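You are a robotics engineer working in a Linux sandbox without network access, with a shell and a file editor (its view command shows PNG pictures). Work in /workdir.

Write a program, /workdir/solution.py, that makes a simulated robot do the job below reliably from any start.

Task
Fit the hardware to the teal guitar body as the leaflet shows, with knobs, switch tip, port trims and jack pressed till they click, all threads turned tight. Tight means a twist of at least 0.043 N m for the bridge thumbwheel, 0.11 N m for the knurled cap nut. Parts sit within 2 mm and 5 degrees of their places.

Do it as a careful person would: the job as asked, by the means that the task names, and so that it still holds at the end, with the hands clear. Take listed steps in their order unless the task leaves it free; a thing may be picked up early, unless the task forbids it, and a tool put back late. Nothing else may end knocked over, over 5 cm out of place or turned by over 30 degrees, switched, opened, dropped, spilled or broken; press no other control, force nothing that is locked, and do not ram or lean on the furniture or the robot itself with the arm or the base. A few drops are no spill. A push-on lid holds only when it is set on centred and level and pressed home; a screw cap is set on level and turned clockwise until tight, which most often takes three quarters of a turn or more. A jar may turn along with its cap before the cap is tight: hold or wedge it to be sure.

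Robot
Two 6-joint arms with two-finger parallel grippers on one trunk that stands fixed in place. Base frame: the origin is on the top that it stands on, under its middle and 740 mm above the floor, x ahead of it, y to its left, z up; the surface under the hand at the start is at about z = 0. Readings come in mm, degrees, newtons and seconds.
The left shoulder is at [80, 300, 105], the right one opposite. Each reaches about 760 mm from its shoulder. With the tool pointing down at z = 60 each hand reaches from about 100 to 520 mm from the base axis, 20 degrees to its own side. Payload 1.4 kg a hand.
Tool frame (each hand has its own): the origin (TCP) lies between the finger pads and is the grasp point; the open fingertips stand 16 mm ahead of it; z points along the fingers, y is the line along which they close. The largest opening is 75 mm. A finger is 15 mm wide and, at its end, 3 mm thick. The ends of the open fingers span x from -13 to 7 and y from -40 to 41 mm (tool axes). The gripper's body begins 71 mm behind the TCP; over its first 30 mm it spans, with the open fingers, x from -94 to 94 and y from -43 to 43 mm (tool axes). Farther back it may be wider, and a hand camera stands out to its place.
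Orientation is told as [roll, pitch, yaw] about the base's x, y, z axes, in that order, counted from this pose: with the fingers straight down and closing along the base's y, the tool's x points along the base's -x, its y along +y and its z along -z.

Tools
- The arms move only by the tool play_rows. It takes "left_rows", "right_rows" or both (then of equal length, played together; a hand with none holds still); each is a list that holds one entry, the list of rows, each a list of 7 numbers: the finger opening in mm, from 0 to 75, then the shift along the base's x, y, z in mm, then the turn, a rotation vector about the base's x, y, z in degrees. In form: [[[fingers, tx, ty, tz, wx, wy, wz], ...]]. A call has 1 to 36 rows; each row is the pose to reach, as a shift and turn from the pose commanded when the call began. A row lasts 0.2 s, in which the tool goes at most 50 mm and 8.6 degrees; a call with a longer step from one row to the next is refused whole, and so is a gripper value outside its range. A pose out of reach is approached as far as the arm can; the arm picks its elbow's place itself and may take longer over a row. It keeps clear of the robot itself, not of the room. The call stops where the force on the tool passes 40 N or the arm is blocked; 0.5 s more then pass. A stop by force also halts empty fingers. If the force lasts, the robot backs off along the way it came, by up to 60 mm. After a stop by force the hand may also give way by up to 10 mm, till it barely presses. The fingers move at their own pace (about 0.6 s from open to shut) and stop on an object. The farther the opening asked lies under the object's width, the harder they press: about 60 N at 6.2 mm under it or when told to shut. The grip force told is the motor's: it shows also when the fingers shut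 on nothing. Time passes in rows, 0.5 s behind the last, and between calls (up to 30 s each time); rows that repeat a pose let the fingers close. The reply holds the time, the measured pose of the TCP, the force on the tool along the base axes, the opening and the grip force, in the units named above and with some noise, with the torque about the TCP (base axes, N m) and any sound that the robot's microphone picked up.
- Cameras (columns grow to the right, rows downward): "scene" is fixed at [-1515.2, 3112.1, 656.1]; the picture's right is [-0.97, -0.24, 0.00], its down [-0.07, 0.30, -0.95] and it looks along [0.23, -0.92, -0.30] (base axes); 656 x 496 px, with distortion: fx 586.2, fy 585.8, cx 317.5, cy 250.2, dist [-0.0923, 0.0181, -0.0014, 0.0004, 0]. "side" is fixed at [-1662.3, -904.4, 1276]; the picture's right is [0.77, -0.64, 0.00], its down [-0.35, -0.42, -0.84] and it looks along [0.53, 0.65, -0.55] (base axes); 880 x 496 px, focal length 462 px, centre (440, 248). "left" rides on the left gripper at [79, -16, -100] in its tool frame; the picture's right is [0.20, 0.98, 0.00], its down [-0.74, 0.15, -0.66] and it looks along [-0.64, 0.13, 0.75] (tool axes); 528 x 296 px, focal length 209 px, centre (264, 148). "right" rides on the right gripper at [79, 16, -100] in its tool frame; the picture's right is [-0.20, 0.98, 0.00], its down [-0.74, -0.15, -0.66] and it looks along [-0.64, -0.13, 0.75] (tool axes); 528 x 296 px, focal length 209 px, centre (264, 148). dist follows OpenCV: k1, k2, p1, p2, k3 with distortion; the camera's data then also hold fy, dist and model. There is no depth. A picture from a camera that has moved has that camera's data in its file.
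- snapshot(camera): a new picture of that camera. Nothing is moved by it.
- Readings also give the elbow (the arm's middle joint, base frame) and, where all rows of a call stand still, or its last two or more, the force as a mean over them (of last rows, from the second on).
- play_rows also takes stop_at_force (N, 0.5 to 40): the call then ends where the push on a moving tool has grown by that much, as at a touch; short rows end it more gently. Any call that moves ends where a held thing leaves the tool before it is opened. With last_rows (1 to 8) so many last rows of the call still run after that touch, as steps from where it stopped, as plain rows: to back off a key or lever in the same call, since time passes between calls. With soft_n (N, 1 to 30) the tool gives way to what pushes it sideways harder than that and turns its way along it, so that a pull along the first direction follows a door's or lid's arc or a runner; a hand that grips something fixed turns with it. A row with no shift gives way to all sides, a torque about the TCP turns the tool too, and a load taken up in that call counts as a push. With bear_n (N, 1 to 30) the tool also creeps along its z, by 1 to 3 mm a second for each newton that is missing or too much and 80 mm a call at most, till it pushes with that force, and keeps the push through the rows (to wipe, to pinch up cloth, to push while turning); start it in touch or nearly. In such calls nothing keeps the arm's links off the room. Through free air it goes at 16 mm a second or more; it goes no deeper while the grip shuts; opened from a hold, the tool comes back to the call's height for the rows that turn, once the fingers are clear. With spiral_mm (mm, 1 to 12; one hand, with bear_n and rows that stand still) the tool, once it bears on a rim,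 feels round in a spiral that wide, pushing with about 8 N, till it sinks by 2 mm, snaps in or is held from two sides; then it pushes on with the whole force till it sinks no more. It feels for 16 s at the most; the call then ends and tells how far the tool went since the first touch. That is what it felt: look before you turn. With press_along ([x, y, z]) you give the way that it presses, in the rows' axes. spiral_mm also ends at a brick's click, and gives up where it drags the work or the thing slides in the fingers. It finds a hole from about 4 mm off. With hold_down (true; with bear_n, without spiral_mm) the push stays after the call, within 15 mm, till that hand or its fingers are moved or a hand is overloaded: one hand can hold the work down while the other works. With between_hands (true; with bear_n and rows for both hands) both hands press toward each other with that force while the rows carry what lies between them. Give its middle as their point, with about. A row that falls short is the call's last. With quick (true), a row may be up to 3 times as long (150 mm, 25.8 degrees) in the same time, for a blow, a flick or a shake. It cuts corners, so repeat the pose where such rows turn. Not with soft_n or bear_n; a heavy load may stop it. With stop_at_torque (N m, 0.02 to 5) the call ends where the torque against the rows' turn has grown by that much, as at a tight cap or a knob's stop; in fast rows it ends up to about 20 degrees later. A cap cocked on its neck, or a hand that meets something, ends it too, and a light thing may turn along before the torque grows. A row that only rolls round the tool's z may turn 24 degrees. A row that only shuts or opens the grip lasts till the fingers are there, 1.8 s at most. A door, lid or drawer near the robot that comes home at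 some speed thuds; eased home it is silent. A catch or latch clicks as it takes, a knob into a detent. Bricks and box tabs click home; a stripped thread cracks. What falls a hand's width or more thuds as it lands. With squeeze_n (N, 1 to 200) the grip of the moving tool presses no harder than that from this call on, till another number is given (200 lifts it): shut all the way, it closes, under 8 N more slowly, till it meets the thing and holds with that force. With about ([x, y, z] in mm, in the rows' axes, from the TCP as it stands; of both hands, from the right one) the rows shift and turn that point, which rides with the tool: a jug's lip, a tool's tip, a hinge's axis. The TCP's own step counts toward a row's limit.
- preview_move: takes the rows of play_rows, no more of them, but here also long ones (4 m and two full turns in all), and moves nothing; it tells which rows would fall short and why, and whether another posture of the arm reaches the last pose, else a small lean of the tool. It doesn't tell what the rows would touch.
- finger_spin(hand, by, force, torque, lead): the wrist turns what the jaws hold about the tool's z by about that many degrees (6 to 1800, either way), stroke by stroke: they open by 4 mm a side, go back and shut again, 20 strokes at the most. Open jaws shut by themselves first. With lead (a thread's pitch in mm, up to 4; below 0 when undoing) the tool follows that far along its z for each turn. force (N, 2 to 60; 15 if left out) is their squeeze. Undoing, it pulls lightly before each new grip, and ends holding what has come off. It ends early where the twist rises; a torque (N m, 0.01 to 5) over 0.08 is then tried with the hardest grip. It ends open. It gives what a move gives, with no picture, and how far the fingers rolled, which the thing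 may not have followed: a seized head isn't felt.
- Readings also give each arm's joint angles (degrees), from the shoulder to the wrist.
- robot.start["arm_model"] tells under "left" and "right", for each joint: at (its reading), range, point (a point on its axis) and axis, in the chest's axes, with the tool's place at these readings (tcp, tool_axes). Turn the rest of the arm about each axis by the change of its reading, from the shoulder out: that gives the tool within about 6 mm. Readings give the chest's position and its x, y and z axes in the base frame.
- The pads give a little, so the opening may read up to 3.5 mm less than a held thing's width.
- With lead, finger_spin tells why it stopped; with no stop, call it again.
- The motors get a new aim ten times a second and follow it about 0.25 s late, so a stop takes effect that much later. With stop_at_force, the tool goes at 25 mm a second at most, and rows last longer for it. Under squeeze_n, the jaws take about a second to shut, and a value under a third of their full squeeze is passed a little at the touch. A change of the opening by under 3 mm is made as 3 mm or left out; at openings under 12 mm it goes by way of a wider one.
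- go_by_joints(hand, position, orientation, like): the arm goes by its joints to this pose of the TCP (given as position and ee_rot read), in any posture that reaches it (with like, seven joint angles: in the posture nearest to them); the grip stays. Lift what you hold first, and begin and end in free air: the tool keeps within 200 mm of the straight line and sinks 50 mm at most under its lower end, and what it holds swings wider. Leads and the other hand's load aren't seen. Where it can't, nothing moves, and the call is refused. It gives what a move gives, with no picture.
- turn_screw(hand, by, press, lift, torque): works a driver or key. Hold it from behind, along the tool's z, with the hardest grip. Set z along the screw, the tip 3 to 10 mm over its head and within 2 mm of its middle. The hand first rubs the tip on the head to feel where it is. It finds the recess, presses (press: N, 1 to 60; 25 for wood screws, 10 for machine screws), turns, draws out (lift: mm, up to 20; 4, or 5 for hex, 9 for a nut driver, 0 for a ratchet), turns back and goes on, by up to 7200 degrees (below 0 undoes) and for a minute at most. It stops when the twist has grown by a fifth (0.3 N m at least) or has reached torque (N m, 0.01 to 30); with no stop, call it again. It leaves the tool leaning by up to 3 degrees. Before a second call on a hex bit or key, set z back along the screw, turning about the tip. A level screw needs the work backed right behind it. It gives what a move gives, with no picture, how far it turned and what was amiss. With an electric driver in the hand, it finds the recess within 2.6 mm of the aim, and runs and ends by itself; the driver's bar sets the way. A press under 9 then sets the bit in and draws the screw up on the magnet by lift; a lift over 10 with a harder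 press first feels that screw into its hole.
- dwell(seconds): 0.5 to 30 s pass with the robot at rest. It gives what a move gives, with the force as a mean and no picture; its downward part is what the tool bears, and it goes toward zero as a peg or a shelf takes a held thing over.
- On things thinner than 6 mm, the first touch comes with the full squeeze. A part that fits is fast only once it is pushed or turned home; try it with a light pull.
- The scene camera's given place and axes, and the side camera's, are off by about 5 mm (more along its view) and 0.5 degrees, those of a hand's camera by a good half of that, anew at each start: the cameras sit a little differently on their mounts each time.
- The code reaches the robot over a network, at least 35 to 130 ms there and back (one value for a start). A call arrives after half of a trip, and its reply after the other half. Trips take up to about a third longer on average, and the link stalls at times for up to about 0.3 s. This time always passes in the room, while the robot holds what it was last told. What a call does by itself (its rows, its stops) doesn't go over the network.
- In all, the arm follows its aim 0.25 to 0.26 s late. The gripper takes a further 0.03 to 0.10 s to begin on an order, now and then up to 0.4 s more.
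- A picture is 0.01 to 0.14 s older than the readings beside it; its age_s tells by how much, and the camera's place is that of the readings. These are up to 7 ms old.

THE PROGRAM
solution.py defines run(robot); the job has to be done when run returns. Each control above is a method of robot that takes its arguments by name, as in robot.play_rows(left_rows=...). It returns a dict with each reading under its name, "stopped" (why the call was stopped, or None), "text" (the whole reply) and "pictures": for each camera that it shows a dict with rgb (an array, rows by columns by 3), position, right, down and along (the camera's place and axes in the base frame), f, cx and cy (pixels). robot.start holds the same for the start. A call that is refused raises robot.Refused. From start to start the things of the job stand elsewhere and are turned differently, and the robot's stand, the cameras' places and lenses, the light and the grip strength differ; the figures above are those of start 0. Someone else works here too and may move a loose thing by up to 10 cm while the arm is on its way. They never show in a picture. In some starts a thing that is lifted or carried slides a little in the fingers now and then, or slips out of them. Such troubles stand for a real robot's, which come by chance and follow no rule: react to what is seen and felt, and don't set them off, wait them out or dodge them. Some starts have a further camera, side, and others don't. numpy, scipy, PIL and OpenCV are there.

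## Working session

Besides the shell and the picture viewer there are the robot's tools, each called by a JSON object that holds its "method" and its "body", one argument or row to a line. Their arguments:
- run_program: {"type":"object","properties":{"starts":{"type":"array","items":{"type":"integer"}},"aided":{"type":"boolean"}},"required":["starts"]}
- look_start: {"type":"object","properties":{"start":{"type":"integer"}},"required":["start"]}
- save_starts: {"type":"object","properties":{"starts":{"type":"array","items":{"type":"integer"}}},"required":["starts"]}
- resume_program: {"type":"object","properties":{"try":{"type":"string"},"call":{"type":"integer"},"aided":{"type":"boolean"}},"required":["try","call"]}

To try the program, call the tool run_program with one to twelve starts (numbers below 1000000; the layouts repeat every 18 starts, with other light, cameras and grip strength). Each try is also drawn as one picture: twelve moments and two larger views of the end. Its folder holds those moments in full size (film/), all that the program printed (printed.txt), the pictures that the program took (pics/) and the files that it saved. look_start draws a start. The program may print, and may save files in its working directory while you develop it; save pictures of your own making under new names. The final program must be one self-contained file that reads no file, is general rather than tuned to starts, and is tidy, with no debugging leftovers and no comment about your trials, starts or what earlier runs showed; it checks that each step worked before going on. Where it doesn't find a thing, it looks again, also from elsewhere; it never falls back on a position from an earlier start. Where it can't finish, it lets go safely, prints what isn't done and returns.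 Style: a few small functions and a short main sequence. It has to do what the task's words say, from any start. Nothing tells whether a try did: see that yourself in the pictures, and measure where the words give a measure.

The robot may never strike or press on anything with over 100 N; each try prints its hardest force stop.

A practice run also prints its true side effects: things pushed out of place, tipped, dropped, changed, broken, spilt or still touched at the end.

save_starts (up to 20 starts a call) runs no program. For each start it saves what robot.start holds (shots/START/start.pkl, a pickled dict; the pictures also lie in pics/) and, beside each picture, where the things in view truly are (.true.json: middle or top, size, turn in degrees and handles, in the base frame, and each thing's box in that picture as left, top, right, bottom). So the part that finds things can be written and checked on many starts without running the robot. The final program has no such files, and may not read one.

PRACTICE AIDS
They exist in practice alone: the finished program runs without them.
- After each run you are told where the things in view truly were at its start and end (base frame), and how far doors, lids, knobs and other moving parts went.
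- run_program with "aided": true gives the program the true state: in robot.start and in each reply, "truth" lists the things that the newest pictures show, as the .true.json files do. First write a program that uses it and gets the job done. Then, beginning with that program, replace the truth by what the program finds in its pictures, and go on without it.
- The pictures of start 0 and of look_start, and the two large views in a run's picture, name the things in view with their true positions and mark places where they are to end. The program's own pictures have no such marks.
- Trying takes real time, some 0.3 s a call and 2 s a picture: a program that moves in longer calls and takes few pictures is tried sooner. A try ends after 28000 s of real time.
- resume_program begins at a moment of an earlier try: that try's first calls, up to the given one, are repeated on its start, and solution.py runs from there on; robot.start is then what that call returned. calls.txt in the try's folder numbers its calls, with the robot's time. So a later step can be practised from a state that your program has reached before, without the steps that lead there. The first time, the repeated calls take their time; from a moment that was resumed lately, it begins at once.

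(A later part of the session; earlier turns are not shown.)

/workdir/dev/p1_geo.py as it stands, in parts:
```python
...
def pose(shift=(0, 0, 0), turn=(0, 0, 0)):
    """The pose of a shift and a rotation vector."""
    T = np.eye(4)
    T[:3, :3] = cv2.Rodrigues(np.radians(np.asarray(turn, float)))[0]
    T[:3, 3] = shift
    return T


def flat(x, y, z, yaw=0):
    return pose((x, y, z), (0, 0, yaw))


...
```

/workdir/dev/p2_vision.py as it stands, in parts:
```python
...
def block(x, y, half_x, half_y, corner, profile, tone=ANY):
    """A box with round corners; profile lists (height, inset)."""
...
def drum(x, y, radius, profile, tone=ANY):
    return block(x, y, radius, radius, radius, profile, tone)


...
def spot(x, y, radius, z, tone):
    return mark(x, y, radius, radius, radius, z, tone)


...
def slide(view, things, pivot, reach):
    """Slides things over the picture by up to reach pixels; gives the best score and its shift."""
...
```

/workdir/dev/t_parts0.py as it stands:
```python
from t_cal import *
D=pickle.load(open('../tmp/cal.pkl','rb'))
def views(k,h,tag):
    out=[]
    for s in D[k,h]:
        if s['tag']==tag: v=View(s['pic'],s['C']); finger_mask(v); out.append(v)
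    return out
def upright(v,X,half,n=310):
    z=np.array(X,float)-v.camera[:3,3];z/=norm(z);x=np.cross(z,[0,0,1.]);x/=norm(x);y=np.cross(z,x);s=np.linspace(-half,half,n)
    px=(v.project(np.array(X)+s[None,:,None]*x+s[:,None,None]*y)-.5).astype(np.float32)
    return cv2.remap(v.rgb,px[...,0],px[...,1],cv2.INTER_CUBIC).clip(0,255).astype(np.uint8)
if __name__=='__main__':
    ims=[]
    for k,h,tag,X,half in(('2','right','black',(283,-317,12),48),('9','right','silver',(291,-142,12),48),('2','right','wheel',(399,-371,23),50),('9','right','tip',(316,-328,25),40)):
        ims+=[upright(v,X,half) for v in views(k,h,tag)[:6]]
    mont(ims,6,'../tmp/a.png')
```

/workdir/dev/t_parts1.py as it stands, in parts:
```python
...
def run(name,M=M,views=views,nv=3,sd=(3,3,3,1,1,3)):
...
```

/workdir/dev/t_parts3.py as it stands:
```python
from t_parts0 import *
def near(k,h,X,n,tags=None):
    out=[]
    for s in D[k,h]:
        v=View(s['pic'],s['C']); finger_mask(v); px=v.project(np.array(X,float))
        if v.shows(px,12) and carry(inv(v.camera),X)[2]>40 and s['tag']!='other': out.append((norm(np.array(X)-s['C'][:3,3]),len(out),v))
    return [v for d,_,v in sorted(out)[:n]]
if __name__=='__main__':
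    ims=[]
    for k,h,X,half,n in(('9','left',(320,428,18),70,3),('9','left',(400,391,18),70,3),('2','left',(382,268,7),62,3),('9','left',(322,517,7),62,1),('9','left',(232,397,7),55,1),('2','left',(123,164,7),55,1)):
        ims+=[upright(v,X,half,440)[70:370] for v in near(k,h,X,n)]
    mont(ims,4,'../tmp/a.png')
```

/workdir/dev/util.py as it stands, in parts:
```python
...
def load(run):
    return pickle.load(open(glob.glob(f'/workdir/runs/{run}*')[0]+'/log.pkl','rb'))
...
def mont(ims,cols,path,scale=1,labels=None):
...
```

View /workdir/start0/pics/000_left.png

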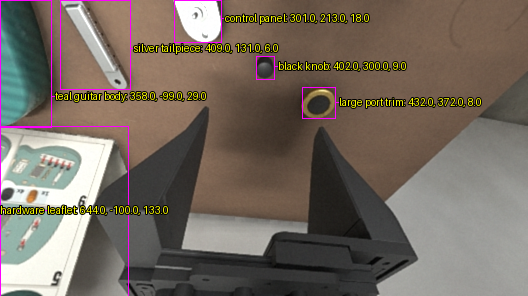

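```bash
cd /workdir/dev && cat > t_parts4.py <<'EOF'
from t_parts3 import *
lay=pickle.load(open('../tmp/layouts.pkl','rb'))
for k in (2,9):
    for t in lay[k]:
        if t['k'] in('panel','jack','peg board','small','tailpiece','bridge'): print(k,{a:b for a,b in t.items() if a not in('name','box')})
for key in D: print(key,sorted(set(s['tag'] for s in D[key])))
ims=[]
for k,h,X,half,n in(('2','right',(246,-416,10),25,6),('9','right',(452,-267,10),25,6),('2','left',(313,407,8),25,3),('9','left',(501,348,8),25,3),('2','right',(459,-367,14),140,3),('9','right',(277,-332,14),140,3)):
    ims+=[upright(v,X,half,290) for v in near(k,h,X,n)]
mont(ims,6,'../tmp/a.png')
EOF
python3 t_parts4.py
```

```text
2 {'centre': [124.0, 168.0, 6.0], 'size': [13.0, 87.0, 12.0], 'yaw': -122.0, 'tilt': 0, 'foot_top_z': [0.0, 12.0], 'k': 'bridge'}
2 {'centre': [383.0, 272.0, 6.0], 'size': [18.0, 102.0, 12.0], 'yaw': 90.0, 'tilt': 0, 'foot_top_z': [0.0, 12.0], 'k': 'tailpiece'}
2 {'centre': [565.0, 328.0, 18.0], 'size': [176.0, 35.0, 37.0], 'yaw': -21.0, 'tilt': 0, 'foot_top_z': [0.0, 37.0], 'k': 'panel'}
2 {'centre': [246.0, -416.0, 10.0], 'size': [22.0, 22.0, 30.0], 'yaw': 71.0, 'tilt': 80, 'foot_top_z': [-4.0, 23.0], 'k': 'jack'}
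2 {'centre': [459.0, -367.0, 13.0], 'size': [40.0, 250.0, 25.0], 'yaw': -86.0, 'tilt': 0, 'foot_top_z': [0.0, 25.0], 'k': 'peg board'}
2 {'centre': [313.0, 407.0, 8.0], 'size': [31.0, 31.0, 15.0], 'yaw': 51.0, 'tilt': 0, 'foot_top_z': [0.0, 15.0], 'k': 'small'}
2 {'centre': [216.0, 387.0, 8.0], 'size': [31.0, 31.0, 15.0], 'yaw': -50.0, 'tilt': 0, 'foot_top_z': [0.0, 15.0], 'k': 'small'}
9 {'centre': [233.0, 401.0, 6.0], 'size': [13.0, 87.0, 12.0], 'yaw': 2.0, 'tilt': 0, 'foot_top_z': [0.0, 12.0], 'k': 'bridge'}
9 {'centre': [323.0, 521.0, 6.0], 'size': [18.0, 102.0, 12.0], 'yaw': 75.0, 'tilt': 0, 'foot_top_z': [0.0, 12.0], 'k': 'tailpiece'}
9 {'centre': [358.0, 415.0, 18.0], 'size': [176.0, 35.0, 37.0], 'yaw': 155.0, 'tilt': 0, 'foot_top_z': [0.0, 37.0], 'k': 'panel'}
9 {'centre': [452.0, -267.0, 10.0], 'size': [22.0, 22.0, 30.0], 'yaw': -37.0, 'tilt': 80, 'foot_top_z': [-7.0, 27.0], 'k': 'jack'}
9 {'centre': [501.0, 348.0, 8.0], 'size': [31.0, 31.0, 15.0], 'yaw': -44.0, 'tilt': 0, 'foot_top_z': [0.0, 15.0], 'k': 'small'}
9 {'centre': [608.0, 531.0, 8.0], 'size': [31.0, 31.0, 15.0], 'yaw': 173.0, 'tilt': 0, 'foot_top_z': [0.0, 15.0], 'k': 'small'}
9 {'centre': [277.0, -333.0, 13.0], 'size': [40.0, 250.0, 25.0], 'yaw': -82.0, 'tilt': 0, 'foot_top_z': [0.0, 25.0], 'k': 'peg board'}
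('2', 'left') ['body', 'finger', 'knob', 'large']
('2', 'right') ['black', 'body', 'finger', 'jack', 'other', 'ring', 'wheel']
('9', 'left') ['body', 'finger', 'panel']
('9', 'right') ['body', 'finger', 'jack', 'ring', 'silver', 'tip']
```

View /workdir/tmp/a.png

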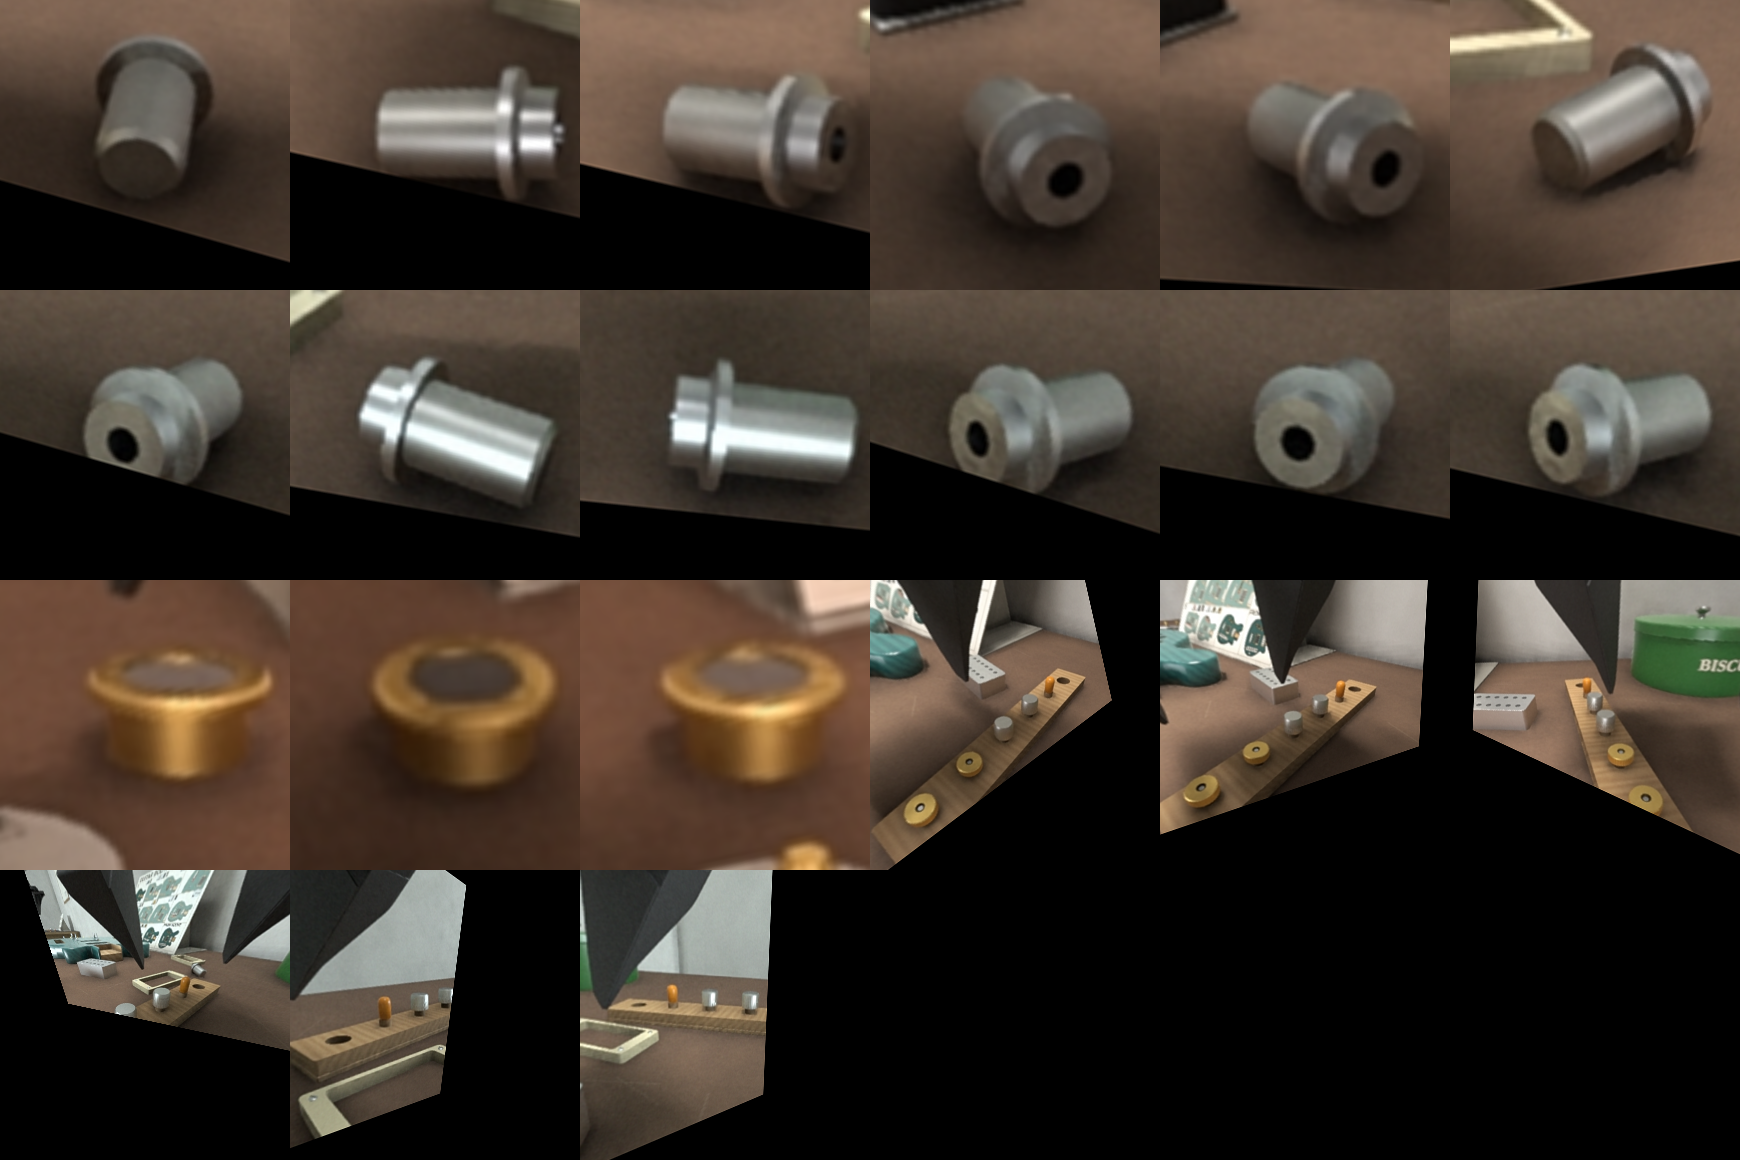

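```bash
cd /workdir/dev && cat > t_parts5.py <<'EOF'
from t_parts3 import *
import t_parts1
from shapefit import shapefit
def hexa(x,y,r,z0,z1,tone): return drum(x,y,r,[(z0,0),(z1,0)],tone)
def panel(p):
    S=[block(0,0,p.hx,p.hy,p.hx,[(p.z0,0),(p.z1,0)],COOL)]
    for k in range(4):
        y=p.y0+k*p.dy
        S+=[drum(0,y,p.r,[(p.z1+p.n,0),(p.h-1.5,0),(p.h,p.c)],GOLD),drum(0,y,p.nr,[(p.z1,0),(p.z1+p.n,0)],DARK)]
    S+=[drum(0,p.ly,p.br,[(p.z1,0),(p.z1+p.bn,0)],DARK),drum(0,p.ly,p.b2,[(p.z1+p.bn,0),(p.bh,0)],ANY),drum(0,p.ly,p.lr,[(p.bh,0),(p.lh-1,0),(p.lh,.5)],ANY)]
    return S
M={
'panel':(panel,dict(hx=(17.5,.2),hy=(88,.2),z0=(18,2),z1=(20,2),y0=(-30,3),dy=(30,1),r=(3,.5),n=(2,1),h=(36,1),c=(1,.5),nr=(5.5,1),ly=(-60,3),br=(7,1),bn=(2,1),b2=(3.5,1),bh=(28,2),lr=(1.7,.5),lh=(37,1)),[('9','left',(358,415,18),flat(358,415,0,155+90))]),
'jack':(lambda p:[drum(0,0,p.r,[(0,p.c),(1.5,0),(p.f0,0)],COOL),drum(0,0,p.fr,[(p.f0,0),(p.f1,0)],COOL),drum(0,0,p.hr,[(p.f1,0),(p.h,0)],COOL),spot(0,0,p.ir,p.h,DARK)],dict(r=(7.2,.5),c=(1,.5),f0=(20,1),f1=(23,1),fr=(11,.3),hr=(7.5,1),h=(30,.3),ir=(3,.5)),[]),
'small':(lambda p:[drum(0,0,p.r,[(p.f,0),(p.f+1.5,0),(p.h,p.c)],GOLD),drum(0,0,p.pr,[(0,p.pc),(1.5,0),(p.f,0)],GOLD),spot(0,0,p.ir,p.h,DARK)],dict(r=(15.5,.3),f=(12,1),h=(15,.3),c=(1.5,1),pr=(12,1),pc=(1,1),ir=(10,1)),[('9','left',(501,348,8),flat(501,348,0))]),
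'tail':(lambda p:[block(0,0,p.hx,p.hy,p.hx,[(0,0),(p.h,0)],COOL),block(0,0,p.mx,p.my,1.5,[(p.h,0),(p.mh-1.5,0),(p.mh,1.4)],COOL)]+[spot(0,s*p.py,p.pr,p.h,DARK) for s in(1,-1)],dict(hx=(9,.3),hy=(51,.3),h=(8,1),mx=(7,1),my=(31,2),mh=(12,.3),py=(42,.3),pr=(3,1)),[('2','left',(383,272,6),flat(383,272,0,90)),('9','left',(323,521,6),flat(323,521,0,75))]),
'bridge':(lambda p:[block(0,0,p.hx,p.hy,p.hx,[(0,0),(p.h,0)],GOLD),block(0,0,p.mx,p.my,1,[(p.h,0),(p.mh,0)],None)]+[spot(0,s*p.py,p.pr,p.h,DARK) for s in(1,-1)],dict(hx=(6.5,.3),hy=(43.5,.3),h=(8,1),mx=(3,.01),my=(29,.01),mh=(12,.01),py=(37,.3),pr=(2.5,1)),[('2','left',(124,168,6),flat(124,168,0,-122)),('9','left',(233,401,6),flat(233,401,0,2))]),
'board':(lambda p:[block(0,0,p.hx,p.hy,1,[(0,0),(p.h,0)],GOLD),spot(0,p.y,p.r,p.h,DARK)],dict(hx=(20,.3),hy=(125,.3),h=(14,2),y=(100,2),r=(7.5,1)),[('2','right',(459,-367,14),flat(459,-367,0,-86)),('9','right',(277,-333,14),flat(277,-333,0,-82))]),
}
def lying(x,y,yaw): return flat(x,y,10,yaw)@pose(turn=(0,80,0))@flat(0,0,-15)
if __name__=='__main__':
    ims=[]
    for name in sys.argv[1:]:
        if name=='jack':
            S=M[name][0](type('P',(),{k:v[0] for k,v in M[name][1].items()}))
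            for k,X in(('2',(246,-416,10)),('9',(452,-267,10))):
                vs=near(k,'right',X,6); best=max((sum(slide(v,[(S,lying(*X[:2],a))],np.array(X,float),8)[0] for v in vs),a) for a in range(0,360,6)); print(best)
                M[name][2].append((k,'right',X,lying(*X[:2],best[1])))
        ims+=t_parts1.run(name,M,lambda k,h,X:near(k,h,X,8),6 if name in('panel','jack') else 3,(3,3,3,1,1,3) if name!='jack' else (3,3,3,5,5,5))
    mont(ims,6,'../tmp/a.png')
EOF
python3 t_parts5.py panel jack small tail bridge board
```

```text
panel: hx=17.40 hy=88.13 z0=18.98(±0.6) z1=20.47(±0.6) y0=-29.34 dy=31.01 r=3.08 n=2.06 h=35.16(±0.6) c=1.50 nr=6.09 ly=-59.91 br=7.92 bn=0.11 b2=3.28 bh=28.11(±0.6) lr=1.18 lh=37.55(±0.6) bias -0.17
 support/mad per piece: 0:0.84/0.17 1:0.49/0.35 2:0.57/0.45 3:0.45/0.42 4:0.59/0.34 5:0.44/0.49 6:0.58/0.29 7:0.38/0.44 8:0.71/0.19 9:0.17/0.75 10:0.13/0.97 11:0.29/0.83
   off truth [-1.41 -3.89  0.86  0.23 -0.02  0.46]
(np.float64(2.5828574213900306), 252)
(np.float64(2.835117333765251), 72)
jack: r=7.64 c=0.20 f0=21.15 f1=23.35 fr=11.17 hr=7.66 h=29.43 ir=2.95 bias 0.00
 support/mad per piece: 0:0.55/0.32 1:0.46/0.34 2:0.46/0.43 3:0.87/0.12
   off truth [ 1.48 -4.87  1.44  1.14  0.47 -0.76] [-2.22 -4.7   1.11  0.02  2.54  1.73]
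small: r=15.61(±0.2) f=11.74(±0.3) h=14.33 c=-0.10(±0.3) pr=12.08 pc=2.81(±0.3) ir=10.09 bias -0.02
 support/mad per piece: 0:0.10/1.04 1:0.48/0.37 2:0.77/0.22
   off truth [ 0.31 -5.55  1.2   0.02 -0.23  0.13]
tail: hx=8.55 hy=51.44 h=4.72 mx=7.78 my=30.45 mh=7.88 py=41.68(±0.2) pr=2.56 bias -0.18
 support/mad per piece: 0:0.55/0.49 1:0.77/0.16 2:0.25/0.69 3:0.64/0.55
   off truth [-0.89 -5.76  4.32 -2.7   0.02 -0.34] [-0.67 -2.16  6.48 -5.41  1.74  0.1 ]
numpy/_core/fromnumeric.py:3860: RuntimeWarning: Mean of empty slice.
  return _methods._mean(a, axis=axis, dtype=dtype,
numpy/_core/_methods.py:144: RuntimeWarning: invalid value encountered in scalar divide
  ret = ret.dtype.type(ret / rcount)
Traceback (most recent call last):
  File "/workdir/dev/t_parts5.py", line 29, in <module>
    ims+=t_parts1.run(name,M,lambda k,h,X:near(k,h,X,8),6 if name in('panel','jack') else 3,(3,3,3,1,1,3) if name!='jack' else (3,3,3,5,5,5))
         ~~~~~~~~~~~~^^^^^^^^^^^^^^^^^^^^^^^^^^^^^^^^^^^^^^^^^^^^^^^^^^^^^^^^^^^^^^^^^^^^^^^^^^^^^^^^^^^^^^^^^^^^^^^^^^^^^^^^^^^^^^^^^^^^^^^^
  File "/workdir/dev/t_parts1.py", line 20, in run
    g=dict(T=shifted(T,*np.median(sh,0)),sd=sd,truth=T); gs.append(g); items+=[dict(view=v,group=g) for v in vs]
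             ~~~~~~~^^^^^^^^^^^^^^^^^^^^
TypeError: Value after * must be an iterable, not numpy.float64
```

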